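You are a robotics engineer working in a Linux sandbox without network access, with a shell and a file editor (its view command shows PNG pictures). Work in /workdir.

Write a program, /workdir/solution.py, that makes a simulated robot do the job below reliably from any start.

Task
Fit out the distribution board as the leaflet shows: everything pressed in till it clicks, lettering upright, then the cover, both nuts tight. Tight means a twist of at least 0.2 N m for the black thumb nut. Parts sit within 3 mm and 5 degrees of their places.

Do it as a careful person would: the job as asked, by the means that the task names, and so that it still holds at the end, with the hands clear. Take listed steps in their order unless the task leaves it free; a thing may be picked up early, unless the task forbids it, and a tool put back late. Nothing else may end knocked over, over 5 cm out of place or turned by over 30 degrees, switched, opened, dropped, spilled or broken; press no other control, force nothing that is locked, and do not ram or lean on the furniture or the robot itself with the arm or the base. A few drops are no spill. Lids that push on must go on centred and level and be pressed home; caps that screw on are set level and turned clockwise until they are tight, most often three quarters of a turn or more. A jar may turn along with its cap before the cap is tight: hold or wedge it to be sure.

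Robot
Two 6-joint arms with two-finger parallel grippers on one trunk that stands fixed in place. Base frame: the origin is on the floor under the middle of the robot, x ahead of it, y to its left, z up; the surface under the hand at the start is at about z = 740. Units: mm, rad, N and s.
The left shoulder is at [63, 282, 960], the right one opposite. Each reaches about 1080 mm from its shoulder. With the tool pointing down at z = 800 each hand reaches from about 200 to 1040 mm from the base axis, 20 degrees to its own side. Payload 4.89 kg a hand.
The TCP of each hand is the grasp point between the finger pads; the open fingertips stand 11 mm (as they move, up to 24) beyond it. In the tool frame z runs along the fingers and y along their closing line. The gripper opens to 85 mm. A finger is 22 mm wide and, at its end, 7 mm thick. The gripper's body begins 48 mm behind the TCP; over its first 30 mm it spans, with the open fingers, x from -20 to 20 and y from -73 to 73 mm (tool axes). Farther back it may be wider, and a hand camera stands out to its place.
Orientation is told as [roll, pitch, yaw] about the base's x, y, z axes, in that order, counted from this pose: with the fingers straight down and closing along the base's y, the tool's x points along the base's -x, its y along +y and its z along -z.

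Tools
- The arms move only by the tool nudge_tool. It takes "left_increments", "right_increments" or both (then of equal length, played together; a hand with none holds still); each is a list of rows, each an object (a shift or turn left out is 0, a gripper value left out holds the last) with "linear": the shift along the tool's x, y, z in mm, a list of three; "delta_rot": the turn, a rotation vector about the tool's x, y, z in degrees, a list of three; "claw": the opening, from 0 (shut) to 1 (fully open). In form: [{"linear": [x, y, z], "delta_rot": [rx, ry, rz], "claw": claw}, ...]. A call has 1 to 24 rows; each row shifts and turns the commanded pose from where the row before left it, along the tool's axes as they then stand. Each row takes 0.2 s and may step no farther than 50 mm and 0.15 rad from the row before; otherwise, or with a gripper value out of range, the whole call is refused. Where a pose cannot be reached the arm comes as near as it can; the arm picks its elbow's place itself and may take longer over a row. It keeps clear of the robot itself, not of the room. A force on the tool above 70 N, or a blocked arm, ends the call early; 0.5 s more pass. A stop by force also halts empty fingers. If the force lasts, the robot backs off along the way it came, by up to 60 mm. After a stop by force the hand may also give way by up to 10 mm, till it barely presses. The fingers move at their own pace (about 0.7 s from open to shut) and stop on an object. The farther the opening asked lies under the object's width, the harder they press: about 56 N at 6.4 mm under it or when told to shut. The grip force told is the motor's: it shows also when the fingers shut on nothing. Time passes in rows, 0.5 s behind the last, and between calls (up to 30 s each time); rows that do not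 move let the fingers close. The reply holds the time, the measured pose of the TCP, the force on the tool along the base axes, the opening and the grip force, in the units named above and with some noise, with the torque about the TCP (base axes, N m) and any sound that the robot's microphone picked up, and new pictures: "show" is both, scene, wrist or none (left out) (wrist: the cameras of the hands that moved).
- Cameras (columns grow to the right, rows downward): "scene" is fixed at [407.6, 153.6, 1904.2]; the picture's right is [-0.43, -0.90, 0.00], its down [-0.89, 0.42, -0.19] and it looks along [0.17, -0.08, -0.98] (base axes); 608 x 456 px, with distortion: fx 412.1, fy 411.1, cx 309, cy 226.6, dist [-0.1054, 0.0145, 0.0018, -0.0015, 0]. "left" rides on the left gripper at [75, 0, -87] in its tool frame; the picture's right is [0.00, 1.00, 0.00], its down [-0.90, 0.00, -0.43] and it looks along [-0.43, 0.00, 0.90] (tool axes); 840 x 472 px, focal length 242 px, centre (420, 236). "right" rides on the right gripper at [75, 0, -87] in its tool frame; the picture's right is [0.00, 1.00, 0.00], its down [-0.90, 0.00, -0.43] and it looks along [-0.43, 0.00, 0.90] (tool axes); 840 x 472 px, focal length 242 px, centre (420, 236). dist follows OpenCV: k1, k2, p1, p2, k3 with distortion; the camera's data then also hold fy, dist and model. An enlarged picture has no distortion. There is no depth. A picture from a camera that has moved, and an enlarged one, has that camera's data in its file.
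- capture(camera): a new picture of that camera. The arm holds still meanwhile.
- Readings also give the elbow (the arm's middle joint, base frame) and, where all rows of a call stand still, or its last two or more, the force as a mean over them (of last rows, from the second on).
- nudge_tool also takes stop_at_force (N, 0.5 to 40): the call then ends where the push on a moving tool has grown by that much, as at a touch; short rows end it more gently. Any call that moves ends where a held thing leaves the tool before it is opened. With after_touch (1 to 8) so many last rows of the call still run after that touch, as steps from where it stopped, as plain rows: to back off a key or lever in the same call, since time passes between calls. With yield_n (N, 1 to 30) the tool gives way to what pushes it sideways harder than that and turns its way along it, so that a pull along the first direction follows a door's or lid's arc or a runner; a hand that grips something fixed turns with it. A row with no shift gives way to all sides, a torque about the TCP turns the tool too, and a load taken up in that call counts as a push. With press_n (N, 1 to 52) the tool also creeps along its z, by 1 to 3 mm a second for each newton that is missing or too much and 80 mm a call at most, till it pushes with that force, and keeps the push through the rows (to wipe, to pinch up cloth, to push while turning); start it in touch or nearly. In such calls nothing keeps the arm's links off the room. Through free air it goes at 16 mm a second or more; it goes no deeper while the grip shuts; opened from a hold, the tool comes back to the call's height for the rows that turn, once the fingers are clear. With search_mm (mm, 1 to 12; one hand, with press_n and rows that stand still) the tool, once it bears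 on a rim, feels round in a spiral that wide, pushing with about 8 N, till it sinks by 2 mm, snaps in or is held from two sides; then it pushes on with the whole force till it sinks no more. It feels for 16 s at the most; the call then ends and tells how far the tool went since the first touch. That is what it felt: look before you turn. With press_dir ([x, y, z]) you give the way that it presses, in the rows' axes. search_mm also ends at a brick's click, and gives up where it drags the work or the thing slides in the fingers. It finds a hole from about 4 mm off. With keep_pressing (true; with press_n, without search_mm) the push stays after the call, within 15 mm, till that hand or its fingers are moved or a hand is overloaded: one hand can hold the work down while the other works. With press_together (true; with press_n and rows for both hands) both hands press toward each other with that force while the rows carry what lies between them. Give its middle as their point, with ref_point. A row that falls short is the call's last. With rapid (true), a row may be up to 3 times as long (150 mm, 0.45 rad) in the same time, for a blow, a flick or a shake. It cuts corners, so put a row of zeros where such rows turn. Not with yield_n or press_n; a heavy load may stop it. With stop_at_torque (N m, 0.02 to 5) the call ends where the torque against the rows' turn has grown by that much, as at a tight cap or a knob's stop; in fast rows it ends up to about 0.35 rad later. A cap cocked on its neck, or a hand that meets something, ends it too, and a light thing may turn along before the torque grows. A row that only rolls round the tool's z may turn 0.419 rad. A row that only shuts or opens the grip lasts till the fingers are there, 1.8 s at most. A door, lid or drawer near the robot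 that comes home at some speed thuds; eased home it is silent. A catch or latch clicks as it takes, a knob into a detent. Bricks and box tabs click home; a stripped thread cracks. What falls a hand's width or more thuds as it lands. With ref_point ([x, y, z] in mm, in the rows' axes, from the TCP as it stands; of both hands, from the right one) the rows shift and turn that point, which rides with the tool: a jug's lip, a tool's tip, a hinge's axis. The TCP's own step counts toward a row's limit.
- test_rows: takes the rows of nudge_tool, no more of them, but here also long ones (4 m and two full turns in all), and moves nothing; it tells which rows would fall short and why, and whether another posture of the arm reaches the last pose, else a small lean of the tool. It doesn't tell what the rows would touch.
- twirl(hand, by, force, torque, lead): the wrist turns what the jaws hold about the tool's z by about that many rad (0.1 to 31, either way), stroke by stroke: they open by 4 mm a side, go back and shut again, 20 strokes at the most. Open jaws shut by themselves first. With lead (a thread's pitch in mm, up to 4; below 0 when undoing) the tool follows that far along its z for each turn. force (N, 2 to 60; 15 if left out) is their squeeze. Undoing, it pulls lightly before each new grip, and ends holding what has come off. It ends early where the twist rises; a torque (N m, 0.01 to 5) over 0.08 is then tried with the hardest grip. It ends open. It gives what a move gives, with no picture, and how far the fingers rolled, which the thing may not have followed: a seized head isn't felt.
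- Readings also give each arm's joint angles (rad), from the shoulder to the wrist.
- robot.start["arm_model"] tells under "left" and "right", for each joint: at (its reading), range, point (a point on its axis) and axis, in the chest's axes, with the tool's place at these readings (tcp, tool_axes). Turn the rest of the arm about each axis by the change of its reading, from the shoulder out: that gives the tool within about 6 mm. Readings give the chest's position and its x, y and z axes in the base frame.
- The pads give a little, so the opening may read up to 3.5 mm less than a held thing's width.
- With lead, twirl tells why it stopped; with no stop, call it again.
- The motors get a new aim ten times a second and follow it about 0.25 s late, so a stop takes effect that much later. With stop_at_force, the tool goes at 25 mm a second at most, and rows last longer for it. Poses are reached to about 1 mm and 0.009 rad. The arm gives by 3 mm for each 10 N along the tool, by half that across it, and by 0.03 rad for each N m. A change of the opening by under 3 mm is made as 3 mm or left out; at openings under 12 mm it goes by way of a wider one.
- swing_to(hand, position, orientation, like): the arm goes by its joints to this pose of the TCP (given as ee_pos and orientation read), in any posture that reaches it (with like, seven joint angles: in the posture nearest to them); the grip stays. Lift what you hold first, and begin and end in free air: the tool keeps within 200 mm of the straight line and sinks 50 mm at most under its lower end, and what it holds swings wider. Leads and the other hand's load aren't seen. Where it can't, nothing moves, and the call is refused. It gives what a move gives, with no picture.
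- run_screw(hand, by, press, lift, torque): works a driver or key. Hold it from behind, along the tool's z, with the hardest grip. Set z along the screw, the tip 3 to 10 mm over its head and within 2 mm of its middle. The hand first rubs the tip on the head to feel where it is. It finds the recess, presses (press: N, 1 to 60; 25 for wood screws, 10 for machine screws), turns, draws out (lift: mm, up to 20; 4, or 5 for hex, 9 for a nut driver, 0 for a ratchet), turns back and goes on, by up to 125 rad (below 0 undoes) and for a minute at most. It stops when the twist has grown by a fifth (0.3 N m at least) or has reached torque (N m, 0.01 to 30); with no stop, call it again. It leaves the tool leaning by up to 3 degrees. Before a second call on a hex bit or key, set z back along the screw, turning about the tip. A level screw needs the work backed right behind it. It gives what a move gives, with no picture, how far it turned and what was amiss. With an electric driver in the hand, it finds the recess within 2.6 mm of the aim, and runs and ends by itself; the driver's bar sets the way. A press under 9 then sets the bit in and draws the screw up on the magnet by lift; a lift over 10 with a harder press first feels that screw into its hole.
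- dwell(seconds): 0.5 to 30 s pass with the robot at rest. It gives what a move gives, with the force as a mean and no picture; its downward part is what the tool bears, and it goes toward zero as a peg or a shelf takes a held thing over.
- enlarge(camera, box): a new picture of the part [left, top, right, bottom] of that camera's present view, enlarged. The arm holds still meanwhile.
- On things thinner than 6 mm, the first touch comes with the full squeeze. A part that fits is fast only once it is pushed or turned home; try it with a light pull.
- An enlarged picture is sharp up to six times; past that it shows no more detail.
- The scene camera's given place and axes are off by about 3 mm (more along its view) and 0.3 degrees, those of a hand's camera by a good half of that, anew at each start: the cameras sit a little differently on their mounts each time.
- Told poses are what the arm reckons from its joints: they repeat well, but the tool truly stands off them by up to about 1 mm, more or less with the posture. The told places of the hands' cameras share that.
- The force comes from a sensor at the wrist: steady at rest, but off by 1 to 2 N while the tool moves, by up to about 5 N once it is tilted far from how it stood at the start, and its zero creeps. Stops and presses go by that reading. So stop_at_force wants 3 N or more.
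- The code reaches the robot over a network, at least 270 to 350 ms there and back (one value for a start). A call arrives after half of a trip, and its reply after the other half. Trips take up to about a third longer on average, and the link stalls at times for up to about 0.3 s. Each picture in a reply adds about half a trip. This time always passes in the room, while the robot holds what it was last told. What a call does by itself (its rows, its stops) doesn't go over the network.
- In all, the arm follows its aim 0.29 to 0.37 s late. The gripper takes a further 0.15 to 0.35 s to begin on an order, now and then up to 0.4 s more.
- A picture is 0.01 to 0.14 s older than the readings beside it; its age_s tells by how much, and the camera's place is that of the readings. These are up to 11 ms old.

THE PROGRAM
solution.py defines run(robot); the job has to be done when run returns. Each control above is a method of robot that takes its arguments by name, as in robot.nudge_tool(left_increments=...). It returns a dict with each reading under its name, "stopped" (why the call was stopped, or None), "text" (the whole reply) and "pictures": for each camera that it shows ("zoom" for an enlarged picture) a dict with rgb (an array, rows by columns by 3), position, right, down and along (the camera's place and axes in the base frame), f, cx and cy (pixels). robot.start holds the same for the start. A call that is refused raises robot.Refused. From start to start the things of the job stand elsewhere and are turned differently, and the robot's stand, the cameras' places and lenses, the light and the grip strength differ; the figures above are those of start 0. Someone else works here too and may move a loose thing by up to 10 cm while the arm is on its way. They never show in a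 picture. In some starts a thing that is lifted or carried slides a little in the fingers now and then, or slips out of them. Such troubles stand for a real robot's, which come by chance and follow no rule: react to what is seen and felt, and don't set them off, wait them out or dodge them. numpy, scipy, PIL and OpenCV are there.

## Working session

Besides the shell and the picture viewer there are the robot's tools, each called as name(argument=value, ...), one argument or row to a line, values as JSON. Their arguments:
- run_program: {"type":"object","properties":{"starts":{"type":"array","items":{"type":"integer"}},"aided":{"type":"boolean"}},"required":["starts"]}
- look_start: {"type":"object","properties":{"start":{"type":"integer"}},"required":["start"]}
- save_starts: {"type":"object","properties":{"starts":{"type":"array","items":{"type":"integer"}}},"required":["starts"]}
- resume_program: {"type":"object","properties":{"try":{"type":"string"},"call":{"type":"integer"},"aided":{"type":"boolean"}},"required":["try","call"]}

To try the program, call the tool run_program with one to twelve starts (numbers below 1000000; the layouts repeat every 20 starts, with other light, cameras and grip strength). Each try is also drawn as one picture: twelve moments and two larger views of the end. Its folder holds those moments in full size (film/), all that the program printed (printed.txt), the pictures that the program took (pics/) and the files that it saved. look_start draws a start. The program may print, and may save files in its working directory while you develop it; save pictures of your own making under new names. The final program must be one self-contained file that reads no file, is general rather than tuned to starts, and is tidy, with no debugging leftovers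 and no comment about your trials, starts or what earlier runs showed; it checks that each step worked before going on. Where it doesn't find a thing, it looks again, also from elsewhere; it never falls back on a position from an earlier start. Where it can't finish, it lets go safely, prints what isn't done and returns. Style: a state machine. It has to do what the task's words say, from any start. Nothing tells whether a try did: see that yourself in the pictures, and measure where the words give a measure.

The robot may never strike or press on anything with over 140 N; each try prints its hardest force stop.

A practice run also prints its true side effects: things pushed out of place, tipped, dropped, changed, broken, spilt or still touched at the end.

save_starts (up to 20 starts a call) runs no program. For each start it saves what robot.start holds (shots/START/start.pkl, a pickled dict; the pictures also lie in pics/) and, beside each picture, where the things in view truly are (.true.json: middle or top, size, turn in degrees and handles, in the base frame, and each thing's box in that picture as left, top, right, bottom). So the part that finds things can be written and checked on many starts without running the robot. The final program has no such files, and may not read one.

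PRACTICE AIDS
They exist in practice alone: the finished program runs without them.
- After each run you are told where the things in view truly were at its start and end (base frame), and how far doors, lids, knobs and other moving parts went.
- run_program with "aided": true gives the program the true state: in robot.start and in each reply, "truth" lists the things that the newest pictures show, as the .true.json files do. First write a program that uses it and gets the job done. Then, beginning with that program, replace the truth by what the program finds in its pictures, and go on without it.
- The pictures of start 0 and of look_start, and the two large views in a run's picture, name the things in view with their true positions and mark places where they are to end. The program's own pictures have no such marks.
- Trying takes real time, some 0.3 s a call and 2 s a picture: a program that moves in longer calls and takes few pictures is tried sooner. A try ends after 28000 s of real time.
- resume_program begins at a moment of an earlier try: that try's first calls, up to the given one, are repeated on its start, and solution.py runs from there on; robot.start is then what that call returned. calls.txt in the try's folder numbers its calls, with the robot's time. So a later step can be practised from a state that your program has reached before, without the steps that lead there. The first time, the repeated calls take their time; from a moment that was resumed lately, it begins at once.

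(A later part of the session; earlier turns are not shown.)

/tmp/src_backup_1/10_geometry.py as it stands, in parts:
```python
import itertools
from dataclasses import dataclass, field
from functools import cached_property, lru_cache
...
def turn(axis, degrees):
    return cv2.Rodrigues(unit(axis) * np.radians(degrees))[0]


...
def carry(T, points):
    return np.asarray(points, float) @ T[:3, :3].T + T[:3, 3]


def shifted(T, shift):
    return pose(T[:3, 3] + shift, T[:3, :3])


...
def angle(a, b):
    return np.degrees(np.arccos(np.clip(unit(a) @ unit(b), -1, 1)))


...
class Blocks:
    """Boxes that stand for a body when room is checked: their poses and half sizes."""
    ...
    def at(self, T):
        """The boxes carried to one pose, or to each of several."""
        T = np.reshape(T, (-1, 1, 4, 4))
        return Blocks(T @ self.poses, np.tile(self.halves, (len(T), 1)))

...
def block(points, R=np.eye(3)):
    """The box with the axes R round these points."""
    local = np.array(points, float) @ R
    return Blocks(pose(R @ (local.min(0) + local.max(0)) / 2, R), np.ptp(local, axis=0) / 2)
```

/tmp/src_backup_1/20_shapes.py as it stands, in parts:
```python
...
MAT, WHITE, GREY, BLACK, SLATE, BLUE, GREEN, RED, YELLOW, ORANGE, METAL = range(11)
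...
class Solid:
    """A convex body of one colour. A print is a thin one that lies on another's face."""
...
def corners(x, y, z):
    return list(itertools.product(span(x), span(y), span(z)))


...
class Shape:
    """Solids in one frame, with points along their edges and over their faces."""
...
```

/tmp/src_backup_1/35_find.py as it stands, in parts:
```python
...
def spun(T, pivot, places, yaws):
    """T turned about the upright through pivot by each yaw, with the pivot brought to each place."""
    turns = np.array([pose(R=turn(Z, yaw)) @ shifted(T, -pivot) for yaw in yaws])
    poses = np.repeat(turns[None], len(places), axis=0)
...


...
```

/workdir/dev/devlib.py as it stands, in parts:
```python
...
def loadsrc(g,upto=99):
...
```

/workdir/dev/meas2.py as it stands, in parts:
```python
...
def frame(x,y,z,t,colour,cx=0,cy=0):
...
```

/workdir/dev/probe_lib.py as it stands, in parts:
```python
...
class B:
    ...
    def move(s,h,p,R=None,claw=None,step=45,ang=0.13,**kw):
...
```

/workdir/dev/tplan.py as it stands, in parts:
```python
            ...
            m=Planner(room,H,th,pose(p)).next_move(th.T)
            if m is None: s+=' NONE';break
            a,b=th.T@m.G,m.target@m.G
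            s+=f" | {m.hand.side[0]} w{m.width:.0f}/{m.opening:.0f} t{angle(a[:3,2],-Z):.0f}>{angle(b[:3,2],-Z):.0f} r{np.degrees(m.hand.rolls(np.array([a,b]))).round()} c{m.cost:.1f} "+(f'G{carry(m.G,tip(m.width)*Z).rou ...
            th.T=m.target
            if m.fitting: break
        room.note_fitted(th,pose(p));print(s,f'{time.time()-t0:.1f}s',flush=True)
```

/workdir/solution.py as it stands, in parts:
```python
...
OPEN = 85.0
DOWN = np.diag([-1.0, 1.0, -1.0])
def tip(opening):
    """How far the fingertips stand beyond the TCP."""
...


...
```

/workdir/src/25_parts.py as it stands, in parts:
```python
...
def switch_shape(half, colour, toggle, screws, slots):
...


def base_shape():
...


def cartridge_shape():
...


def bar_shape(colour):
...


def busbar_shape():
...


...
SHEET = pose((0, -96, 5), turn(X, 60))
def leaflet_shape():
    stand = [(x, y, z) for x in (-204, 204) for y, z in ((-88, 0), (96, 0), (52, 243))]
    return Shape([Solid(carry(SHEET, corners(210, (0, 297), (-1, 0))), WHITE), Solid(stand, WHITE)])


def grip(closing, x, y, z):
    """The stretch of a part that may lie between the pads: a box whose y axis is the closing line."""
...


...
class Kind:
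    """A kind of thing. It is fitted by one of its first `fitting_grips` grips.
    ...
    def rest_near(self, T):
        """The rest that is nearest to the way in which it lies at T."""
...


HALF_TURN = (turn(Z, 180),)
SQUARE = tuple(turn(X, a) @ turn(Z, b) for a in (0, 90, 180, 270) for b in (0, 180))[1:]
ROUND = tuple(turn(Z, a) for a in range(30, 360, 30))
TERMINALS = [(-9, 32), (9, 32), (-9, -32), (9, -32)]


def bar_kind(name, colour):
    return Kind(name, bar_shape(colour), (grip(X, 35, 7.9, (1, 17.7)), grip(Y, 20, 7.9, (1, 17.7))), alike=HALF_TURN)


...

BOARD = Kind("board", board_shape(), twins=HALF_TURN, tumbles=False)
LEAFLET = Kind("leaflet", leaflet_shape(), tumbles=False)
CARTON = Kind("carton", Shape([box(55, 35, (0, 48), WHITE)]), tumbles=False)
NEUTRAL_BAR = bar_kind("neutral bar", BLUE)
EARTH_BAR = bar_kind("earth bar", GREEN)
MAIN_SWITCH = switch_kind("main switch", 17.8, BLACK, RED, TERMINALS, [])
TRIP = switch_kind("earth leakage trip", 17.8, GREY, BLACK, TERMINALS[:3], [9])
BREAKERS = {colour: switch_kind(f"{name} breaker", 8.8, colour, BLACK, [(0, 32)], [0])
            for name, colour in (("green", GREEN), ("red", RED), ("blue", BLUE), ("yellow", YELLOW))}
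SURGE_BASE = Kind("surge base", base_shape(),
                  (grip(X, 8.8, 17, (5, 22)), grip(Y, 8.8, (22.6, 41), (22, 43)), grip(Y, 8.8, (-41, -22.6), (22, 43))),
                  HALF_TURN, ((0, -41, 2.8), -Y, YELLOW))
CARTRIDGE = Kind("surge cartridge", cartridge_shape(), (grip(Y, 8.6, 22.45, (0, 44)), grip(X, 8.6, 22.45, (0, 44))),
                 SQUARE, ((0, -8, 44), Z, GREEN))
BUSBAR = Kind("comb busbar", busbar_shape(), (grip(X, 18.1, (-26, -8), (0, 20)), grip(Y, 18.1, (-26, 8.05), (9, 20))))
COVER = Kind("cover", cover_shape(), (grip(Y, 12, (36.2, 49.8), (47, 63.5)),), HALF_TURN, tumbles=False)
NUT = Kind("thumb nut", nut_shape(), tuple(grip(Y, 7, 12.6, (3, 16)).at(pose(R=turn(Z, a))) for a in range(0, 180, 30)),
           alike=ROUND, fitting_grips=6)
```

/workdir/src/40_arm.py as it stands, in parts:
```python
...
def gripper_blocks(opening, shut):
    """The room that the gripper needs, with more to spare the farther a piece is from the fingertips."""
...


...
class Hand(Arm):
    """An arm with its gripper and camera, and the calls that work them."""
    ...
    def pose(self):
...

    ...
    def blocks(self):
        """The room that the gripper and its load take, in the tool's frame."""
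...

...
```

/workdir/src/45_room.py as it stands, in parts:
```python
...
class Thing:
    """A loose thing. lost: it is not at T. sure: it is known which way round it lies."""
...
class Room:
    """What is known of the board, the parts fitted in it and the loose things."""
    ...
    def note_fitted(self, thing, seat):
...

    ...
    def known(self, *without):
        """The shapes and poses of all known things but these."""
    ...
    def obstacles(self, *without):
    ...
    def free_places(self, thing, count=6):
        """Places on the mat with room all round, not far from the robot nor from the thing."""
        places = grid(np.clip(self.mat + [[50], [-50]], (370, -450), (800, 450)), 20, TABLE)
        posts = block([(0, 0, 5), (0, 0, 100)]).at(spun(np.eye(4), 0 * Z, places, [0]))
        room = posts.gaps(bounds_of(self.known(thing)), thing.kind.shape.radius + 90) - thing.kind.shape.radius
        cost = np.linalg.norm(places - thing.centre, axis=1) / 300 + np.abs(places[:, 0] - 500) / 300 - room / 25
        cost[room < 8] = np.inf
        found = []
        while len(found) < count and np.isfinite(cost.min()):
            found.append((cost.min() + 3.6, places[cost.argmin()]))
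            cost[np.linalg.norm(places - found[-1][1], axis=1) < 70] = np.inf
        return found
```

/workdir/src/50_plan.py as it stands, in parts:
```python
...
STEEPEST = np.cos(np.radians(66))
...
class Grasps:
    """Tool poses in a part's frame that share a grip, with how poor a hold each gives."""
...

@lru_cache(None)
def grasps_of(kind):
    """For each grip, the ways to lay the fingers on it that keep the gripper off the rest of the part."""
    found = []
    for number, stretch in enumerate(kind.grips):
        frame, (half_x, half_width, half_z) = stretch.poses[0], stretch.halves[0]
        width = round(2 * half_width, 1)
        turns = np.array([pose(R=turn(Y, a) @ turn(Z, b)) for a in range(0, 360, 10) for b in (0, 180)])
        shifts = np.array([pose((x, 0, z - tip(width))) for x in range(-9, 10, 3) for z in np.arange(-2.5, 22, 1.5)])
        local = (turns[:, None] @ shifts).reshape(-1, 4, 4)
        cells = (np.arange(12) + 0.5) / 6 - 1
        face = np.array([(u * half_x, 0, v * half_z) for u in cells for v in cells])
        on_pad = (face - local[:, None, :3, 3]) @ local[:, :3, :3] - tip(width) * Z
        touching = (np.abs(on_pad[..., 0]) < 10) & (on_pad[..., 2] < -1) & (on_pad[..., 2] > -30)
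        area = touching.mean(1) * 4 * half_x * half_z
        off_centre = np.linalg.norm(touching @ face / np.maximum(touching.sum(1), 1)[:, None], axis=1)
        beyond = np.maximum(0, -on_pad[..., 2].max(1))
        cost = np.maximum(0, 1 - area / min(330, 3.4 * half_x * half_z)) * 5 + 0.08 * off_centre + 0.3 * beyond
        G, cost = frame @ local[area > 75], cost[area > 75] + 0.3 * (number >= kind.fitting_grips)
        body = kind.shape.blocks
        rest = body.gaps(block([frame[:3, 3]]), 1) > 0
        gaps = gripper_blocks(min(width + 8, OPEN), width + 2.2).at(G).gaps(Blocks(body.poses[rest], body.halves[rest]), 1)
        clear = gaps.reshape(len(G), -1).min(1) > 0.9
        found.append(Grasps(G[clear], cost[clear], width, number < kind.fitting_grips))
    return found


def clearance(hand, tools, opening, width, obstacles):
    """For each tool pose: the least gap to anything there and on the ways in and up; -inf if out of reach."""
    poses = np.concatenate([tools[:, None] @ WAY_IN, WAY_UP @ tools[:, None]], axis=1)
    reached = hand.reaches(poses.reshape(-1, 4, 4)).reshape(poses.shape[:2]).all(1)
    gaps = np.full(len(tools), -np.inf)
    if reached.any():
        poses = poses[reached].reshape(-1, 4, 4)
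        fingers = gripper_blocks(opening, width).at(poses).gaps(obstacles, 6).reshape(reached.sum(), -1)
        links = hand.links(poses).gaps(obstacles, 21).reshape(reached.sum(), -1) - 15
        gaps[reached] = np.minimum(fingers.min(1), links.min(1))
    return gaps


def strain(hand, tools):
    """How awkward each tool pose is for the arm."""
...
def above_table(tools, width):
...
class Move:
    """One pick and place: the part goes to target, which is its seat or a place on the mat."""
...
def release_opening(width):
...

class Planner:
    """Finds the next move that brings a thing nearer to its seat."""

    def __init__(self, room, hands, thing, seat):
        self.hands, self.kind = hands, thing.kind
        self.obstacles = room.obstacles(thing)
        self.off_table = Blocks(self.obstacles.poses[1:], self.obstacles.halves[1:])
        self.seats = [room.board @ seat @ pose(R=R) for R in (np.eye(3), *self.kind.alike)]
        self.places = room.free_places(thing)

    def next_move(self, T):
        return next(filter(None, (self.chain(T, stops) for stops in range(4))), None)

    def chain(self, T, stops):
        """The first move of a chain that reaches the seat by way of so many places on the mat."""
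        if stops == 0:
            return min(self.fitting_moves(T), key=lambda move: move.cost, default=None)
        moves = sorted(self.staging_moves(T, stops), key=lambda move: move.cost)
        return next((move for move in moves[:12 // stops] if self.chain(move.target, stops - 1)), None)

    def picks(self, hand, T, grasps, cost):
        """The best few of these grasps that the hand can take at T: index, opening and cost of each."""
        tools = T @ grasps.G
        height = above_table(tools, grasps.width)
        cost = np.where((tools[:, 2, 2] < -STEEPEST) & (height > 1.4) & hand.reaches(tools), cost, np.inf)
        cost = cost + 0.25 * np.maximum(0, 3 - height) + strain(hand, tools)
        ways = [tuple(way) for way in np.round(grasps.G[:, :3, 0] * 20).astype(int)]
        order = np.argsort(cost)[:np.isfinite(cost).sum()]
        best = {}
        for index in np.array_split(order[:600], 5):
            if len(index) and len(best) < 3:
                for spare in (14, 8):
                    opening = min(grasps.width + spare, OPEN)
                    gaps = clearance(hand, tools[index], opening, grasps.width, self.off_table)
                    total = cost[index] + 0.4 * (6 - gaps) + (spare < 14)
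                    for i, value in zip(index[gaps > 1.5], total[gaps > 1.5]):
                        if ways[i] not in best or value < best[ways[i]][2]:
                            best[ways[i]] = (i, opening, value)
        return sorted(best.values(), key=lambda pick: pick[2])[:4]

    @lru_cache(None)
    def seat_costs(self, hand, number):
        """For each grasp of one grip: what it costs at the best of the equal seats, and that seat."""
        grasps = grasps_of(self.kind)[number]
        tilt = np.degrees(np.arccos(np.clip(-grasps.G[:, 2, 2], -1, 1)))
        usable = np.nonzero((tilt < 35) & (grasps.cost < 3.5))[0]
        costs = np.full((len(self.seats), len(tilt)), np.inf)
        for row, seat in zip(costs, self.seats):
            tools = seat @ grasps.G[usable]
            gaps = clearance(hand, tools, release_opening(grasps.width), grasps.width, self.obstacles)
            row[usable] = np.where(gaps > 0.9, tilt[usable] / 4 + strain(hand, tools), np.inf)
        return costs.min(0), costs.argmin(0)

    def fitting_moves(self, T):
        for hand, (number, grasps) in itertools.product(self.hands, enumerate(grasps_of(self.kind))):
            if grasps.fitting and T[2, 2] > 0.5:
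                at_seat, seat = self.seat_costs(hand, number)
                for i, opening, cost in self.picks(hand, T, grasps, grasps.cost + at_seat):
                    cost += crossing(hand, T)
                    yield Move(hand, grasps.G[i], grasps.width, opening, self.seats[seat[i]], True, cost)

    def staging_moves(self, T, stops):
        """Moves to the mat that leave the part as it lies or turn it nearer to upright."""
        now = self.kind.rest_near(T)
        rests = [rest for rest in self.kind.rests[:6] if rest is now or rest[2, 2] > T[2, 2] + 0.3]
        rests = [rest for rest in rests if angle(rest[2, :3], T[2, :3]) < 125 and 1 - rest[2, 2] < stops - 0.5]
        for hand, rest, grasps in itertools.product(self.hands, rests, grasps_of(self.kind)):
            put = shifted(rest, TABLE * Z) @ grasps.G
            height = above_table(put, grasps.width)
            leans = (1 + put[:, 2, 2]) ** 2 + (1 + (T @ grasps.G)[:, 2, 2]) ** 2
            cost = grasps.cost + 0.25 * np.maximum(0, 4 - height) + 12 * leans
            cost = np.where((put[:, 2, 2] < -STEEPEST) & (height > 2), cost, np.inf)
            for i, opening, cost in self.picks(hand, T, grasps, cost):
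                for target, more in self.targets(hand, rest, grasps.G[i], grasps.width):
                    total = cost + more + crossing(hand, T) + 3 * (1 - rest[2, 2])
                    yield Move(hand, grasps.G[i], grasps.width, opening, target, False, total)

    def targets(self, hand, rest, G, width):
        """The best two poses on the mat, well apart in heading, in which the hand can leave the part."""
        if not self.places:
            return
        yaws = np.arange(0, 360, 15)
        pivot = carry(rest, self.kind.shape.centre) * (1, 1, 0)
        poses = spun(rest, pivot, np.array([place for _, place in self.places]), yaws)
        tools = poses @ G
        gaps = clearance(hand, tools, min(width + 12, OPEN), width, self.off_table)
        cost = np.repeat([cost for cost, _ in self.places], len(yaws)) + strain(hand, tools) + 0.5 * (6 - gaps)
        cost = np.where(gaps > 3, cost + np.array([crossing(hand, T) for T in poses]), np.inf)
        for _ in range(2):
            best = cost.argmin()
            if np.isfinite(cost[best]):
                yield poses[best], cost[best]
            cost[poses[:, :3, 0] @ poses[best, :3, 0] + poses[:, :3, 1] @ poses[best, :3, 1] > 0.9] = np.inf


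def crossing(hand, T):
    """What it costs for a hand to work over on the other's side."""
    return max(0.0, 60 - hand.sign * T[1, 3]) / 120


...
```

View /workdir/pics/lay0.png

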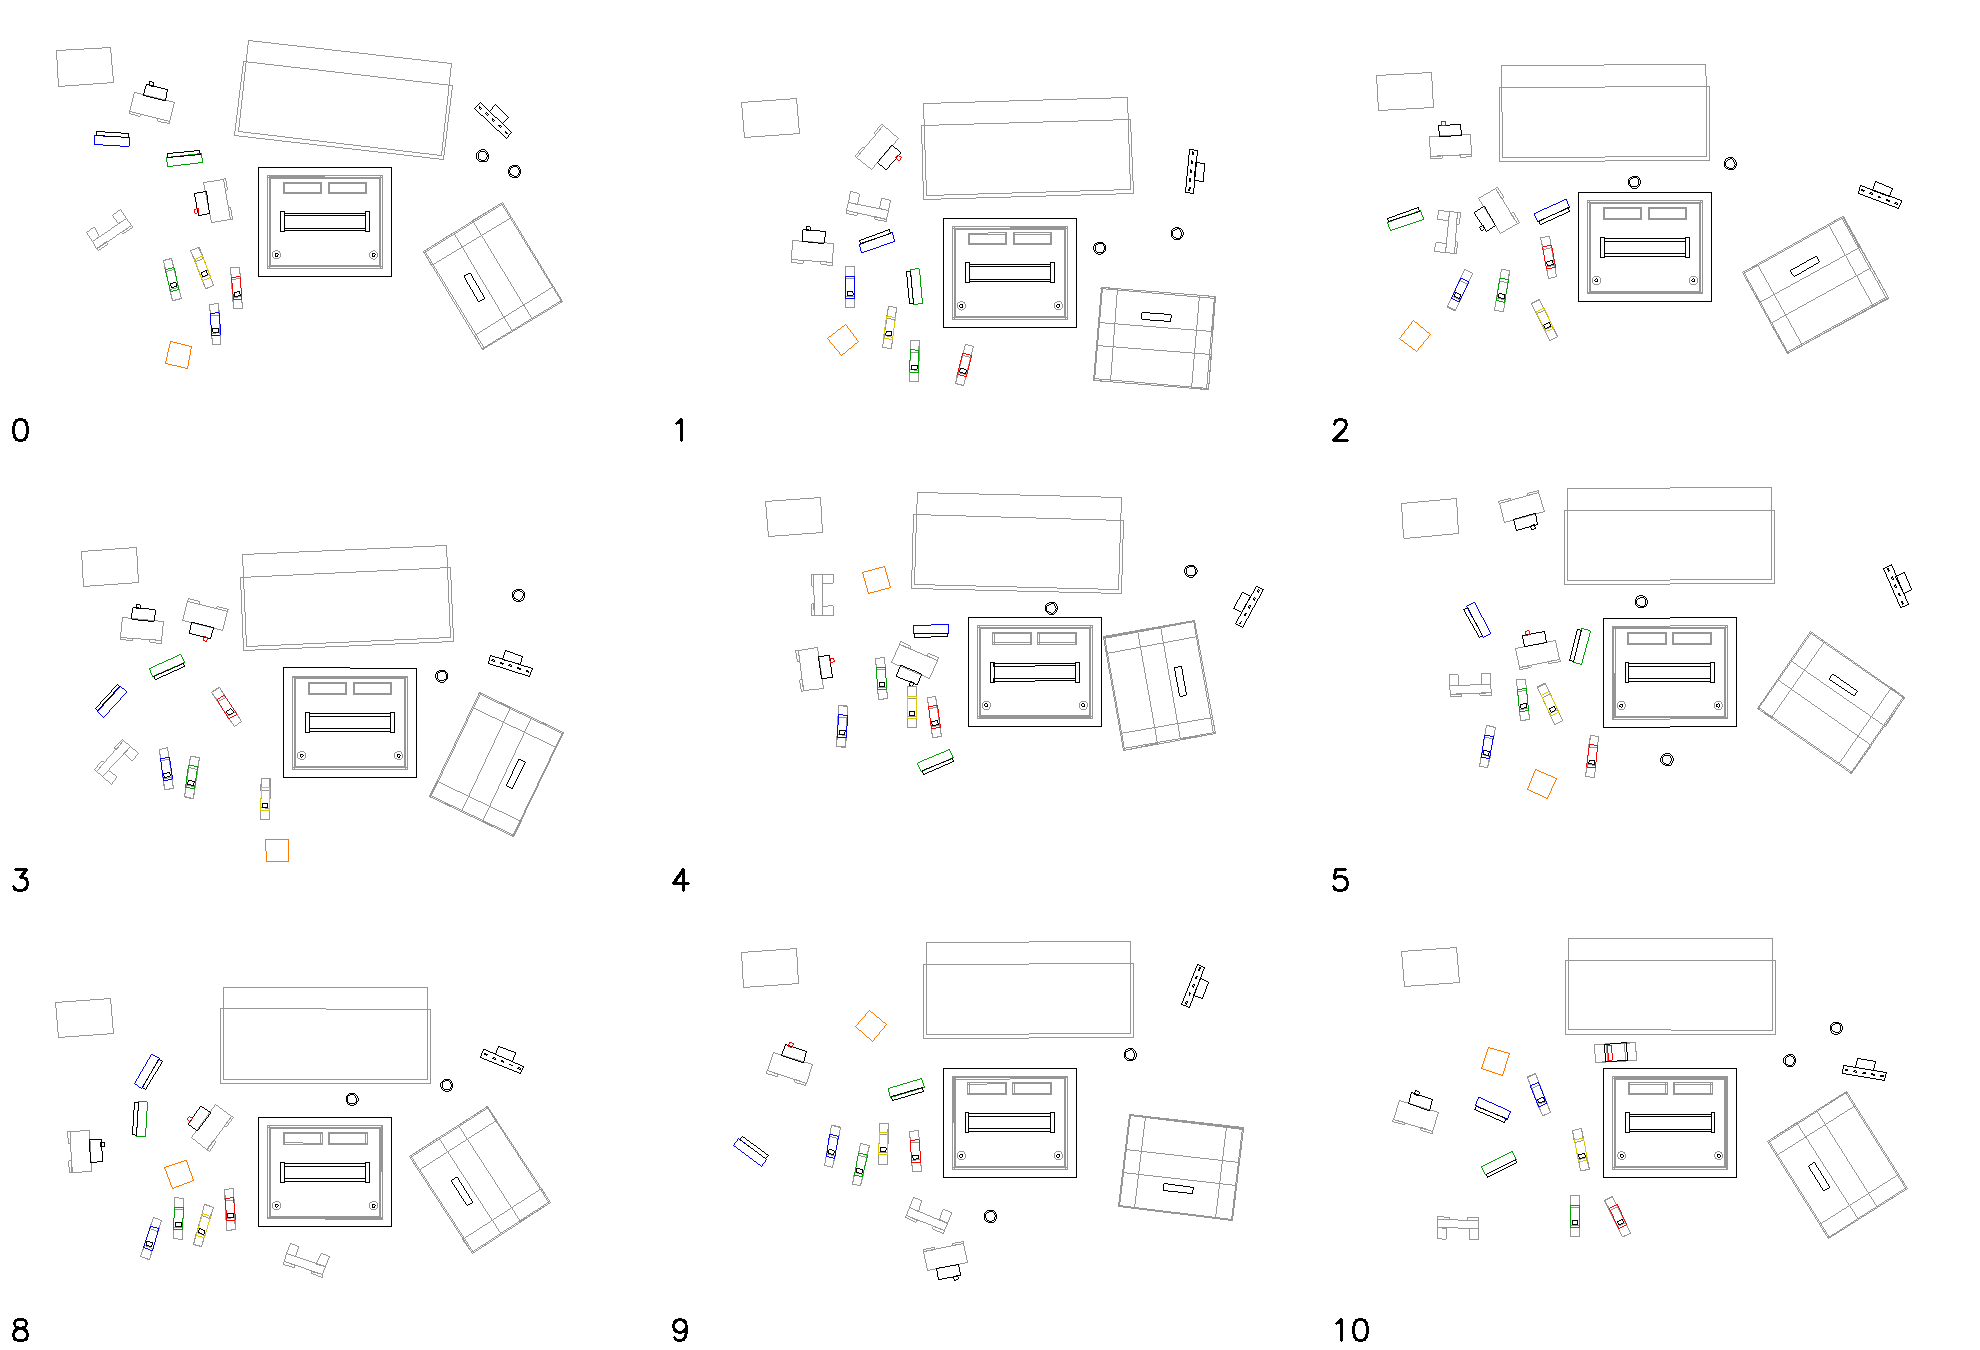

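View /workdir/pics/lay1.png

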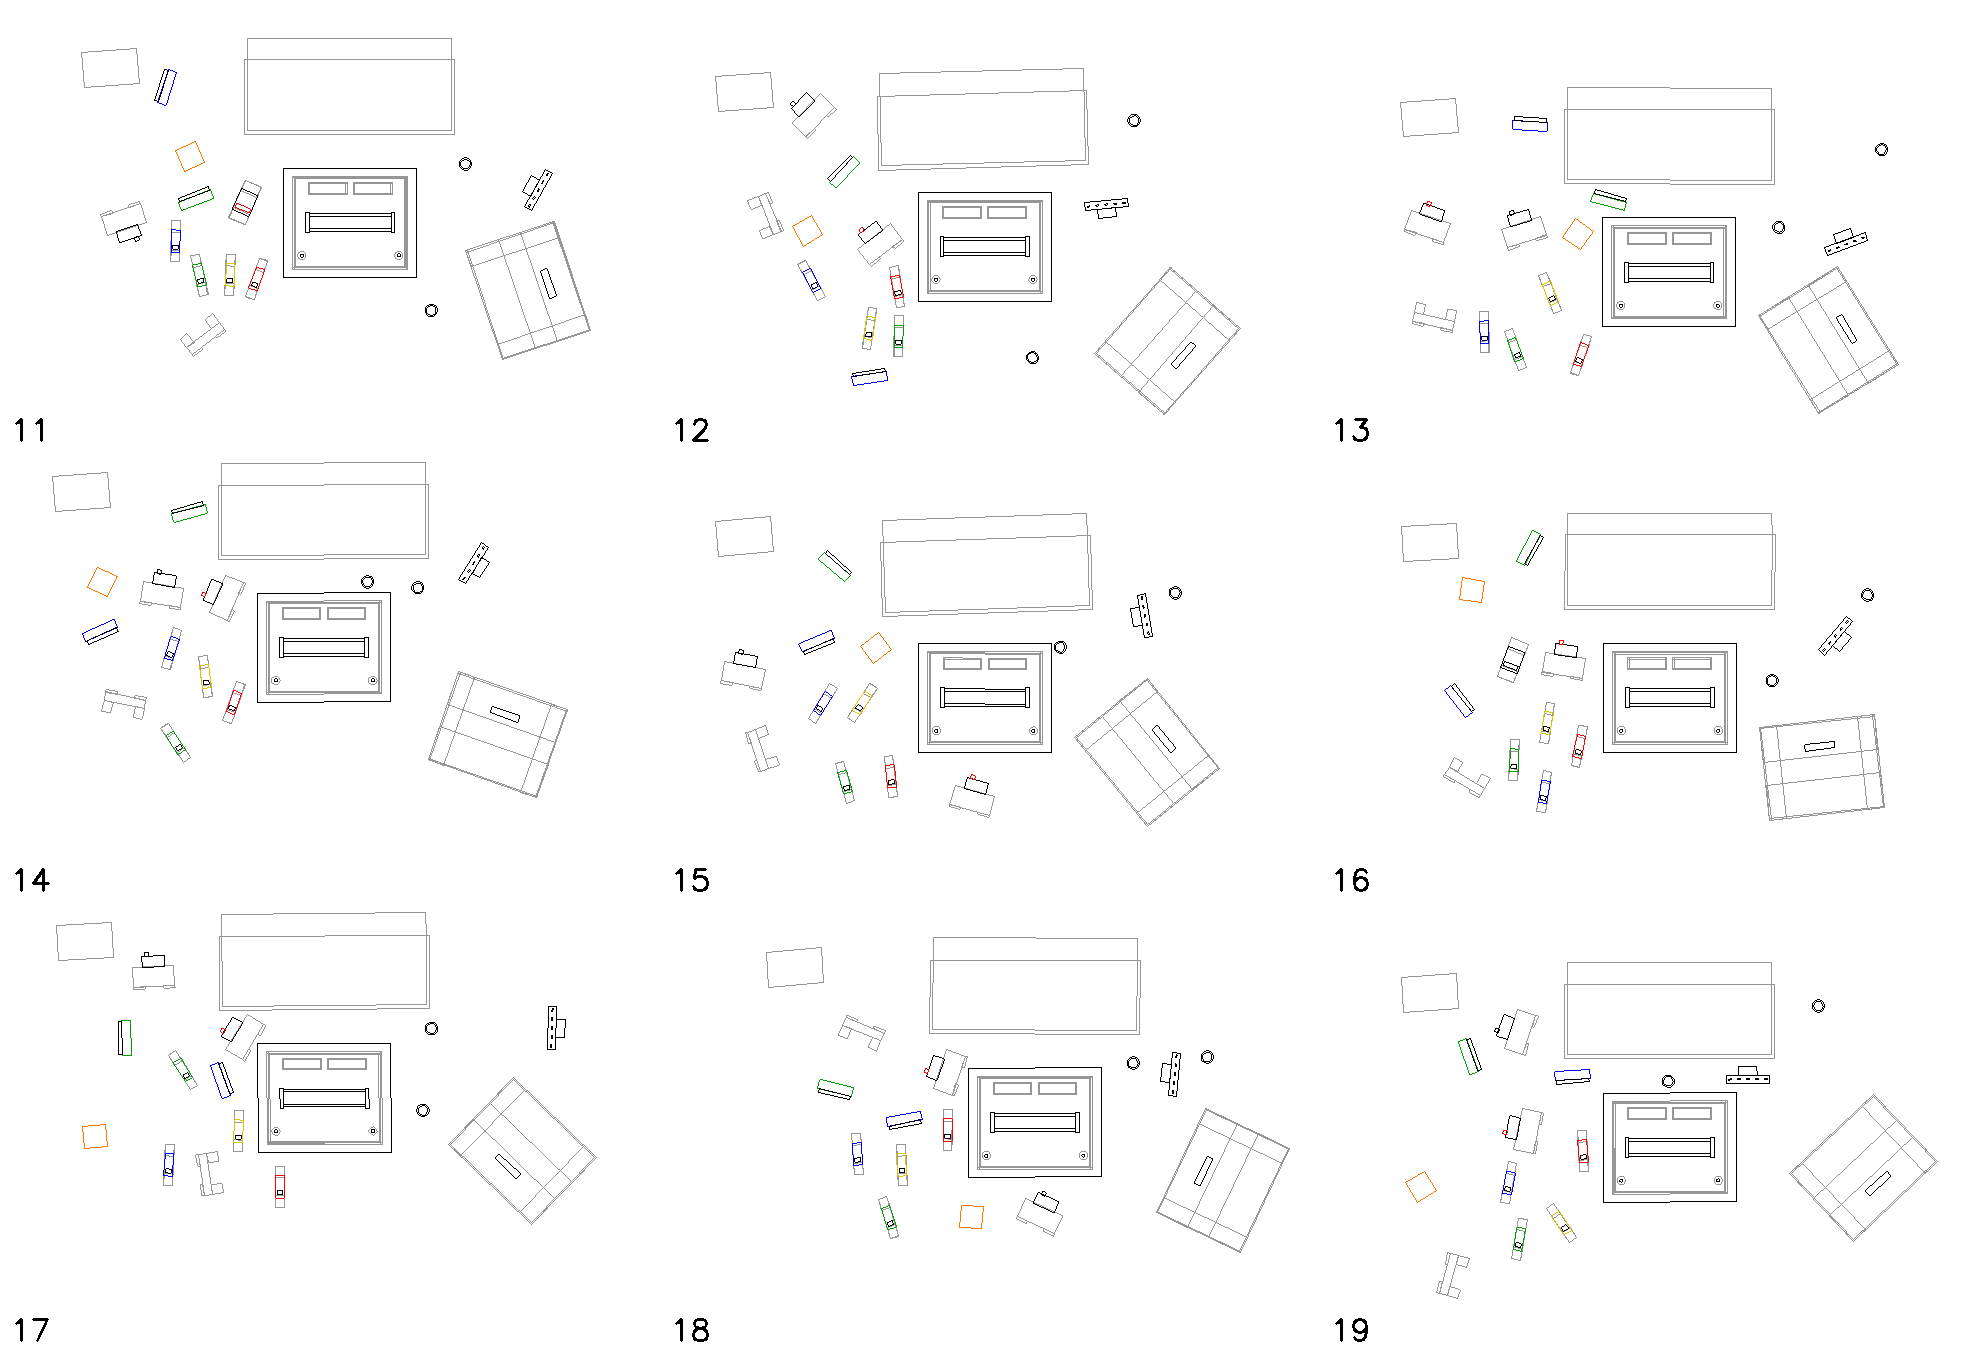

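```bash
cd /workdir; python3 - <<'E'
s=open('src/25_parts.py').read()
i=s.index("def bar_kind");j=s.index("BOARD = Kind")
s=s[:i]+'''ENDS = ((-41, -22.6), (22.6, 41))


def bar_kind(name, colour):
    grips = (grip(X, 35, 7.9, (1, 17.7)), grip(Y, 20, 7.9, (1, 17.7)), grip(Z, 30, 6, (0, 25)))
    return Kind(name, bar_shape(colour), grips, alike=HALF_TURN)


def switch_kind(name, half, *looks):
    grips = (grip(Y, half, 22.45, (44, 66)), grip(X, half, 22.45, (18, 62)), *(grip(Z, half, y, (0, 44)) for y in ENDS))
    return Kind(name, switch_shape(half, *looks), grips, HALF_TURN)


'''+s[j:]
s=s.replace("(-9, -32), (9, -32)]\n\n\nENDS","(-9, -32), (9, -32)]\nENDS")
i=s.index("SURGE_BASE = Kind");j=s.index("COVER = Kind")
s=s[:i]+'''SURGE_BASE = Kind("surge base", base_shape(),
                  (grip(X, 8.8, 17, (7, 22)), *(grip(Y, 8.8, y, (22, 43)) for y in ENDS), grip(Z, 8.8, 17, (5, 22))),
                  HALF_TURN, ((0, -41, 2.8), -Y, YELLOW))
CARTRIDGE = Kind("surge cartridge", cartridge_shape(), tuple(grip(way, 8.6, 22.45, (0, 44)) for way in (Y, X, Z)),
                 SQUARE, ((0, -8, 44), Z, GREEN))
BUSBAR = Kind("comb busbar", busbar_shape(), (grip(X, 18.1, (-26, -8), (0, 20)), grip(Y, 18.1, (-26, 8.05), (9, 20))))
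'''+s[j:]
open('src/25_parts.py','w').write(s)

s=open('src/50_plan.py').read()
i=s.index("@lru_cache(None)\ndef grasps_of");j=s.index("def clearance")
s=s[:i]+'''@lru_cache(None)
def grasps_of(kind, skew=0):
    """For each grip, the ways to lay the fingers on it that keep the gripper off the rest of the part.

    With skew (degrees) the pads lean against the faces, which is good enough to get a part out of a corner."""
    found = []
    for number, stretch in enumerate(kind.grips):
        frame, (half_x, half_width, half_z) = stretch.poses[0], stretch.halves[0]
        width = round(2 * half_width, 1)
        turns = np.array([pose(R=turn(Y, a) @ turn(Z, b)) for a in range(0, 360, 10) for b in (0, 180)])
        shifts = np.array([pose((x, 0, z)) for x in range(-9, 10, 3) for z in np.arange(-2.5, 22, 1.5)])
        tips = (turns[:, None] @ shifts).reshape(-1, 4, 4)
        cells = (np.arange(12) + 0.5) / 6 - 1
        face = np.array([(u * half_x, 0, v * half_z) for u in cells for v in cells])
        across, _, along = ((face - tips[:, None, :3, 3]) @ tips[:, :3, :3]).transpose(2, 0, 1)
        touching = (np.abs(across) < 10) & (along < -1) & (along > -30)
        area = touching.mean(1) * 4 * half_x * half_z
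        off_centre = np.linalg.norm(touching @ face / np.maximum(touching.sum(1), 1)[:, None], axis=1)
        cost = (5 * np.maximum(0, 1 - area / min(330, 3.4 * half_x * half_z)) + 0.08 * off_centre
                + 0.3 * np.maximum(0, -along.max(1)) + 0.03 * np.abs(across.mean(1)))
        fitting = number < kind.fitting_grips and not skew
        G = frame @ tips[area > 70] @ pose(-6 * Z, turn(X, skew)) @ pose((6 - tip(width)) * Z)
        body = kind.shape.blocks
        apart_from_grip = body.gaps(block([frame[:3, 3]]), 1) > 0
        body = Blocks(body.poses[apart_from_grip], body.halves[apart_from_grip])
        gaps = gripper_blocks(min(width + 8, OPEN), width + 2.2 + abs(skew) / 4).at(G).gaps(body, 1)
        clear = gaps.reshape(len(G), -1).min(1) > 0.9
        found.append(Grasps(G[clear], cost[area > 70][clear] + 0.3 * (not fitting), width, fitting))
    return found


'''+s[j:]
i=s.index("class Planner");j=s.index("def crossing")
s=s[:i]+'''class Planner:
    """Finds the next move that brings a thing nearer to its seat."""

    def __init__(self, room, hands, thing, seat, *ignored):
        self.hands, self.kind = hands, thing.kind
        self.obstacles = room.obstacles(thing, *ignored)
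        self.off_table = Blocks(self.obstacles.poses[1:], self.obstacles.halves[1:])
        self.seats = np.array([room.board @ seat @ pose(R=R) for R in (np.eye(3), *self.kind.alike)])
        self.places = room.free_places(thing)
        self.fits = {}

    def next_move(self, T):
        """The first move of the shortest chain of moves to the seat."""
        return next(filter(None, (self.chain(T, stops) for stops in range(4))), None)

    def move_aside(self, T, skews=(0,)):
        """A move to a free place that leaves the thing lying as it does."""
        for skew in skews:
            if moves := list(self.staging_moves(T, [self.kind.rest_near(T)], skew)):
                return min(moves, key=lambda move: move.cost)
        return None

    def chain(self, T, stops):
        if stops == 0:
            return min(self.fitting_moves(T), key=lambda move: move.cost, default=None)
        now = self.kind.rest_near(T)
        rests = [rest for rest in self.kind.rests[:6] if rest is now or rest[2, 2] > T[2, 2] + 0.3]
        rests = [rest for rest in rests if angle(rest[2, :3], T[2, :3]) < 125 and 1 - rest[2, 2] < stops - 0.5]
        moves = sorted(self.staging_moves(T, rests), key=lambda move: move.cost)
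        return next((move for move in moves[:24 // stops] if self.chain(move.target, stops - 1)), None)

    def picks(self, hand, T, grasps, cost):
        """The best few of these grasps that the hand can take at T: index, opening and cost of each."""
        tools = T @ grasps.G
        usable = np.nonzero(np.isfinite(cost) & (tools[:, 2, 2] < -STEEPEST))[0]
        height = above_table(tools[usable], grasps.width)
        cost = cost[usable] + 0.25 * np.maximum(0, 3 - height) + strain(hand, tools[usable])
        order = [i for i in np.argsort(cost) if height[i] > 1.4]
        best = {}
        for first in range(0, len(order), 100):
            index = np.array(order[first:first + 100])
            if len(best) > 3 or best and cost[index[0]] > min(pick[2] for pick in best.values()) + 1:
                break
            for spare in (14, 8):
                opening = min(grasps.width + spare, OPEN)
                gaps = clearance(hand, tools[usable[index]], opening, grasps.width, self.off_table)
                total = cost[index] + 0.4 * (6 - gaps) + (spare < 14)
                for i, value in zip(usable[index[gaps > 1.5]], total[gaps > 1.5]):
                    way = tuple(np.round(20 * grasps.G[i, :3, 0]))
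                    if way not in best or value < best[way][2]:
                        best[way] = (i, opening, value)
        return sorted(best.values(), key=lambda pick: pick[2])[:3]

    def seat_costs(self, hand, grasps):
        """For each grasp: what it costs at the best of the equal seats, and which that is."""
        if (hand, id(grasps)) not in self.fits:
            tilt = np.degrees(np.arccos(np.clip(-grasps.G[:, 2, 2], -1, 1)))
            on_axis = np.hypot(*grasps.G[:, :2, 3].T) < 0.5
            usable = np.nonzero((on_axis & (tilt < 1) if self.kind is NUT else tilt < 35) & (grasps.cost < 4))[0]
            costs = np.full((len(self.seats), len(tilt)), np.inf)
            for row, seat in zip(costs, self.seats):
                tools = seat @ grasps.G[usable]
                gaps = clearance(hand, tools, release_opening(grasps.width), grasps.width, self.obstacles)
                cost = tilt[usable] / 3 + strain(hand, tools) + 0.25 * np.maximum(0, 2.5 - gaps)
                row[usable] = np.where(gaps > 0.9, cost, np.inf)
            self.fits[hand, id(grasps)] = costs.min(0), costs.argmin(0)
        return self.fits[hand, id(grasps)]

    def fitting_moves(self, T):
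        for hand, grasps in itertools.product(self.hands, grasps_of(self.kind)):
            if grasps.fitting and T[2, 2] > 0.5:
                at_seat, seat = self.seat_costs(hand, grasps)
                for i, opening, cost in self.picks(hand, T, grasps, grasps.cost + at_seat):
                    cost += crossing(hand, T)
                    yield Move(hand, grasps.G[i], grasps.width, opening, self.seats[seat[i]], True, cost)

    def staging_moves(self, T, rests, skew=0):
        """Moves to the mat that leave the part in one of these rests."""
        for hand, rest, grasps in itertools.product(self.hands, rests, grasps_of(self.kind, skew)):
            put = shifted(rest, TABLE * Z) @ grasps.G
            height = above_table(put, grasps.width)
            leans = (1 + put[:, 2, 2]) ** 2 + (1 + (T @ grasps.G)[:, 2, 2]) ** 2
            cost = grasps.cost + 0.25 * np.maximum(0, 4 - height) + 12 * leans
            cost = np.where((put[:, 2, 2] < -STEEPEST) & (height > 2), cost, np.inf)
            for i, opening, cost in self.picks(hand, T, grasps, cost):
                for target, more in self.targets(hand, rest, grasps.G[i], grasps.width):
                    total = cost + more + crossing(hand, T) + 3 * (1 - rest[2, 2])
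                    yield Move(hand, grasps.G[i], grasps.width, opening, target, False, total)

    def targets(self, hand, rest, G, width):
        """The best few poses on the mat, well apart in heading, in which the hand can leave the part."""
        if not self.places:
            return
        yaws = np.arange(0, 360, 15)
        pivot = carry(rest, self.kind.shape.centre) * (1, 1, 0)
        poses = spun(rest, pivot, np.array([place for _, place in self.places]), yaws)
        gaps = clearance(hand, poses @ G, min(width + 12, OPEN), width, self.off_table)
        cost = np.repeat([cost for cost, _ in self.places], len(yaws)) + strain(hand, poses @ G) + 0.5 * (6 - gaps)
        cost = np.where(gaps > 3, cost + crossing(hand, poses), np.inf).reshape(-1, len(yaws))
        for _ in range(3):
            place, yaw = np.unravel_index(cost.argmin(), cost.shape)
            if np.isfinite(cost[place, yaw]):
                yield poses[place * len(yaws) + yaw], cost[place, yaw]
            cost[:, np.cos(np.radians(yaws - yaws[yaw])) > 0.2] = np.inf


'''+s[j:]
s=s.replace("return max(0.0, 60 - hand.sign * T[1, 3]) / 120","return np.maximum(0.0, 60 - hand.sign * T[..., 1, 3]) / 120")
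open('src/50_plan.py','w').write(s)
t=open('dev/tplan.py').read()
t=t.replace("            if m is None: s+=' NONE';break","""            if m is None:
                for o in room.loose:
                    if o is not th and o.kind.grips and np.linalg.norm(o.centre-th.centre)<140 and Planner(room,H,th,pose(p),o).move_aside(th.T): s+=' BLOCKER '+o.kind.name
                m=Planner(room,H,th,pose(p)).move_aside(th.T,(0,10,-10,20,-20));s+=' SKEW'
            if m is None: s+=' NONE';break""")
open('dev/tplan.py','w').write(t)
E
cd dev; export OMP_NUM_THREADS=1 OPENBLAS_NUM_THREADS=1; (python3 tplan.py 0 1 2 3 4 5 6 7 8 9 > a.txt 2>&1 & python3 tplan.py 10 11 12 13 14 15 16 17 18 19 > b.txt 2>&1; wait); cat a.txt b.txt > c.txt; grep -E "layout|NONE|SKEW|Error|\|.*\|.*\|.*\|" c.txt | grep -B1 -v layout | grep -v "^--" | cut -c1-330;  grep -v layout c.txt | awk -F'|' '{print NF-1}' | sort | uniq -c; grep -A14 "layout 13" c.txt
```

```text
layout 2 [655.  10.]
  thumb nut          [786.  31.] SKEW NONE 9.4s
layout 4 [706. -90.]
  thumb nut          [ 833. -123.] SKEW NONE 6.7s
layout 5 [705. -39.]
  earth leakage trip [1024.  254.] SKEW | l w45/59 t14>14 r[16. -1.] c7.9 [785. 439.] | l w45/59 t40>50 r[ 3. 26.] c3.7 [750. 430.] | l w45/59 t0>0 r[ 48. -65.] c0.4 G[ 0.   0.  45.5] 1.6s
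layout 14 [755.  12.]
  earth bar          [1026.  282.] SKEW NONE 1.3s
layout 19 [655. -39.]
  comb busbar        [ 800. -196.] SKEW NONE 4.6s
      4 0
    148 1
     70 2
     58 3
layout 13 [605. -39.]
  neutral bar        [902. 239.] | l w25/39 t0>0 r[-90. -97.] c8.9 [361.  19.] | r w70/84 t30>60 r[112. -45.] c9.2 [370. -70.] | r w70/84 t0>0 r[ 88. -25.] c2.5 G[ 0.  -0.   7.3] 4.5s
  earth bar          [750.  81.] | l w70/84 t20>20 r[  1. 136.] c9.3 [370.  -2.] | r w70/84 t30>60 r[-143.  -45.] c9.1 [370. -70.] | r w70/84 t0>0 r[ 88. -18.] c2.5 G[ 0.  -0.   7.3] 4.2s
  surge base         [515. 431.] | l w18/32 t40>50 r[-19. 126.] c7.6 [370. 430.] | l w18/32 t10>10 r[-11.  25.] c5.0 G[ 0.  -7.3  7.7] 0.2s
  main switch        [708. 441.] | l w45/59 t41>50 r[-20.   1.] c4.4 [670. 430.] | l w45/59 t0>0 r[  1. 115.] c0.4 G[ 0.   0.  45.5] 0.5s
  surge cartridge    [681. 144.] | l w45/59 t0>0 r[68.  1.] c5.6 [629. 424.] | l w45/59 t40>50 r[1. 1.] c5.4 [650. 430.] | l w45/59 t0>0 r[  1. 117.] c2.4 G[ 3.   0.  24.5] 2.5s
  earth leakage trip [697. 255.] | l w45/59 t40>50 r[ 12. -21.] c3.8 [690. 350.] | l w45/59 t0>0 r[-21. 119.] c0.4 G[ 0.   0.  45.5] 0.6s
  green breaker      [451. 270.] | l w45/59 t0>0 r[-67. -59.] c0.9 G[ 3.   0.  45.5] 0.2s
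  red breaker        [440. 138.] | l w45/59 t0>0 r[-88. -58.] c1.0 G[ 3.   0.  45.5] 0.2s
  blue breaker       [485. 331.] | l w45/59 t0>0 r[-95. -57.] c1.0 G[ 3.   0.  45.5] 0.2s
  yellow breaker     [564. 200.] | l w45/59 t0>0 r[-59. -56.] c0.9 G[ 3.   0.  45.5] 0.2s
  comb busbar        [ 670. -390.] | r w36/50 t0>0 r[-151.  -22.] c2.7 G[  0.  -23.    3.5] 0.1s
  cover              [ 469. -357.] | r w14/28 t0>0 r[46. 68.] c1.4 G[ 0.  43.  48.8] 0.1s
  thumb nut          [ 695. -258.] | r w25/39 t0>0 r[-3. -4.] c0.2 G[0.  0.  4.5] 0.3s
  thumb nut          [ 851. -463.] | r w25/39 t0>0 r[13. 13.] c0.3 G[0.  0.  4.5] 0.4s
```

```bash
cd /workdir/dev; export OMP_NUM_THREADS=1 OPENBLAS_NUM_THREADS=1; cat > dbg.py <<'E'
from devlib import *; loadsrc(globals(),50)
KK={k.name:k for k in [BOARD,LEAFLET,COVER,CARTON,NEUTRAL_BAR,EARTH_BAR,MAIN_SWITCH,SURGE_BASE,CARTRIDGE,TRIP,*BREAKERS.values(),BUSBAR,NUT]}
class Rb: pass
def setup(i):
    rb=Rb();rb.start=pickle.load(open(f'../shots/{i}/start.pkl','rb'));rd=dict(rb.start)
    H=[Hand(s,rb,rd) for s in('left','right')];room=Room();F=pickle.load(open(f'../data/found{i}.pkl','rb'))
    room.mat=np.array([(310,-600),(1000,540.)])
    for n,T in F:
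        if n=='board': room.board=T
        else: room.loose.append(Thing(KK[n],T if 'nut' not in n else pose((*carry(T,NUT.shape.centre)[:2],740))))
    return H,room
E
python3 - <<'E'
from dbg import *
H,room=setup(2)
room.note_fitted([t for t in room.loose if t.kind is COVER][0],pose((0,0,28)))
th=[t for t in room.loose if t.kind is NUT and t.T[1,3]>0][0];print(th.T,room.board, [t.T for t in room.loose if t.kind is LEAFLET])
T=pose(th.T[:3,3]+(4.5+tip(25))*Z,DOWN)
for sh,P in room.known(th): 
    g=gripper_blocks(33,25).at(T).gaps(sh.blocks.at(P))
    if g.min()<30: print(P[:3,3],g)
print(LEAFLET.shape.blocks.poses,LEAFLET.shape.blocks.halves)
H,room=setup(14)
th=[t for t in room.loose if t.kind is EARTH_BAR][0];print(th.T,th.centre,[t.T for t in room.loose if t.kind is LEAFLET])
E
```

```text
[[  1.     0.     0.   785.56]
 [  0.     1.     0.    31.41]
 [  0.     0.     1.   740.  ]
 [  0.     0.     0.     1.  ]] [[  0.     1.    -0.   655.15]
 [ -1.     0.    -0.    10.32]
 [ -0.     0.     1.   740.42]
 [  0.     0.     0.     1.  ]] [array([[  0.01,   1.  ,  -0.01, 924.07],
       [ -1.  ,   0.01,  -0.  ,  91.73],
       [ -0.  ,   0.01,   1.  , 740.46],
       [  0.  ,   0.  ,   0.  ,   1.  ]])]
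[655.15  10.32 740.42] [10.42 10.42 13.98 13.98 16.81 16.81 30.   30.   30.   30.  ]
[655.12  10.28 768.42] [26.44 26.45 29.94 29.95 16.45 16.46 13.49 30.   11.08 18.06]
[924.07  91.73 740.46] [30.   30.   30.   30.   29.33 28.92 25.35  0.66 -9.43 30.  ]
[[[  1.     0.     0.     0.  ]
  [  0.     0.5   -0.87 -21.32]
  [  0.     0.87   0.5  133.35]
  [  0.     0.     0.     1.  ]]

 [[  1.     0.     0.     0.  ]
  [  0.     1.     0.     4.  ]
  [  0.     0.     1.   121.5 ]
  [  0.     0.     0.     1.  ]]] [[210.  148.5   0.5]
 [204.   92.  121.5]]
[[   0.26    0.      0.97 1014.22]
 [  -0.97    0.      0.26  279.12]
 [  -0.     -1.      0.    746.75]
 [   0.      0.      0.      1.  ]] [1026.29  282.37  746.79] [array([[   0.  ,    1.  ,   -0.01, 1028.43],
       [  -1.  ,    0.  ,   -0.  ,   12.87],
       [  -0.  ,    0.01,    1.  ,  740.27],
       [   0.  ,    0.  ,    0.  ,    1.  ]])]
```

```bash
cd /workdir; python3 - <<'E'
s=open('src/25_parts.py').read()
s=s.replace('''    return Shape([Solid(carry(SHEET, corners(210, (0, 297), (-1, 0))), WHITE), Solid(stand, WHITE)])
''','''    shape = Shape([Solid(carry(SHEET, corners(210, (0, 297), (-1, 0))), WHITE), Solid(stand, WHITE)])
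    shape.blocks = (block(carry(SHEET, corners(210, (0, 297), (-25, 0))), SHEET[:3, :3])
                    + block(corners(204, (-40, 96), (0, 100))) + block(corners(204, (10, 80), (100, 190))))
    return shape
''')
open('src/25_parts.py','w').write(s)
s=open('src/50_plan.py').read()
s=s.replace('''        return next((move for move in moves[:24 // stops] if self.chain(move.target, stops - 1)), None)
''','''        chains = (replace(move, cost=move.cost + rest.cost) for move in moves[:24 // stops]
                  if (rest := self.chain(move.target, stops - 1)))
        return min(itertools.islice(chains, 3), key=lambda move: move.cost, default=None)
''')
open('src/50_plan.py','w').write(s)
s=open('src/10_geometry.py').read()
s=s.replace("import dataclass, field","import dataclass, field, replace")
open('src/10_geometry.py','w').write(s)
s=open('src/45_room.py').read()
s=s.replace("(370, -450), (800, 450)), 20","(400, -450), (800, 450)), 20").replace("np.abs(places[:, 0] - 500) / 300","np.abs(places[:, 0] - 560) / 250")
open('src/45_room.py','w').write(s)
E
cd dev; export OMP_NUM_THREADS=1 OPENBLAS_NUM_THREADS=1; time (python3 tplan.py 0 1 2 3 4 5 6 7 8 9 > a.txt 2>&1 & python3 tplan.py 10 11 12 13 14 15 16 17 18 19 > b.txt 2>&1; wait); cat a.txt b.txt > c.txt; grep -E "layout|NONE|SKEW|Error|\|.*\|.*\|.*\|" c.txt | grep -B1 -v layout | grep -v "^--" | cut -c1-330;  grep -v layout c.txt | awk -F'|' '{print NF-1}' | sort | uniq -c; grep -oE "t[0-9]+>[0-9]+ r[^c]*c[0-9.]+ G" c.txt | cut -d' ' -f1 | sort | uniq -c;  grep -A6 "layout 13" c.txt
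```

```text
layout 5 [705. -39.]
  earth leakage trip [1024.  254.] SKEW | l w45/59 t14>14 r[16. -1.] c8.3 [795. 439.] | l w45/59 t40>50 r[ 3. 27.] c4.0 [760. 430.] | l w45/59 t0>0 r[ 48. -65.] c0.4 G[ 0.   0.  45.5] 1.5s
layout 8 [605.  10.]
  earth bar          [712. 380.] BLOCKER main switch BLOCKER earth leakage trip BLOCKER surge cartridge SKEW | l w70/84 t0>0 r[79. -7.] c6.5 [768. 370.] SKEW | l w70/84 t0>0 r[-7. -7.] c5.9 [768. 370.] SKEW | l w70/84 t0>0 r[-7. -7.] c5.9 [768. 370.] SKEW | l w70/84 t0>0 r[-7. -7.] c5.9 [768. 370.] SKEW | l w70/84 t0>0 r[-7. -7.
layout 14 [755.  12.]
  earth bar          [1026.  282.] SKEW NONE 1.2s
      1 0
    165 1
     61 2
     52 3
      1 5
    274 t0>0
      3 t10>10
      1 t1>0
layout 13 [605. -39.]
  neutral bar        [902. 239.] | l w25/39 t0>0 r[-90.  -7.] c23.6 [600. 338.] | l w70/84 t30>60 r[-113.  -15.] c13.8 [400.  30.] | l w70/84 t0>0 r[-41.  24.] c2.6 G[ 0.  -0.   7.3] 3.7s
  earth bar          [750.  81.] | l w70/84 t0>0 r[  1. -11.] c21.7 [391.  39.] | r w70/84 t30>60 r[112.  33.] c13.4 [400. -50.] | r w70/84 t0>0 r[ 73. -18.] c2.5 G[ 0.  -0.   7.3] 3.9s
  surge base         [515. 431.] | l w18/32 t40>50 r[-19. 159.] c8.8 [560. 430.] | l w18/32 t0>0 r[43. 27.] c0.9 G[ 0.  -0.   6.5] 0.3s
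  main switch        [708. 441.] | l w45/59 t41>50 r[-20.   1.] c4.6 [660. 430.] | l w45/59 t0>0 r[  1. 115.] c0.4 G[ 0.   0.  45.5] 0.5s
  surge cartridge    [681. 144.] | l w45/59 t30>60 r[-125.  104.] c10.2 [660. 430.] | l w45/59 t0>0 r[-59. 117.] c2.6 G[ 3.   0.  24.5] 1.2s
  earth leakage trip [697. 255.] | l w45/59 t40>50 r[ 12. -21.] c4.1 [680. 350.] | l w45/59 t0>0 r[-21. 119.] c0.4 G[ 0.   0.  45.5] 0.5s
real	2m28.929s
user	3m43.575s
sys	0m26.553s
```

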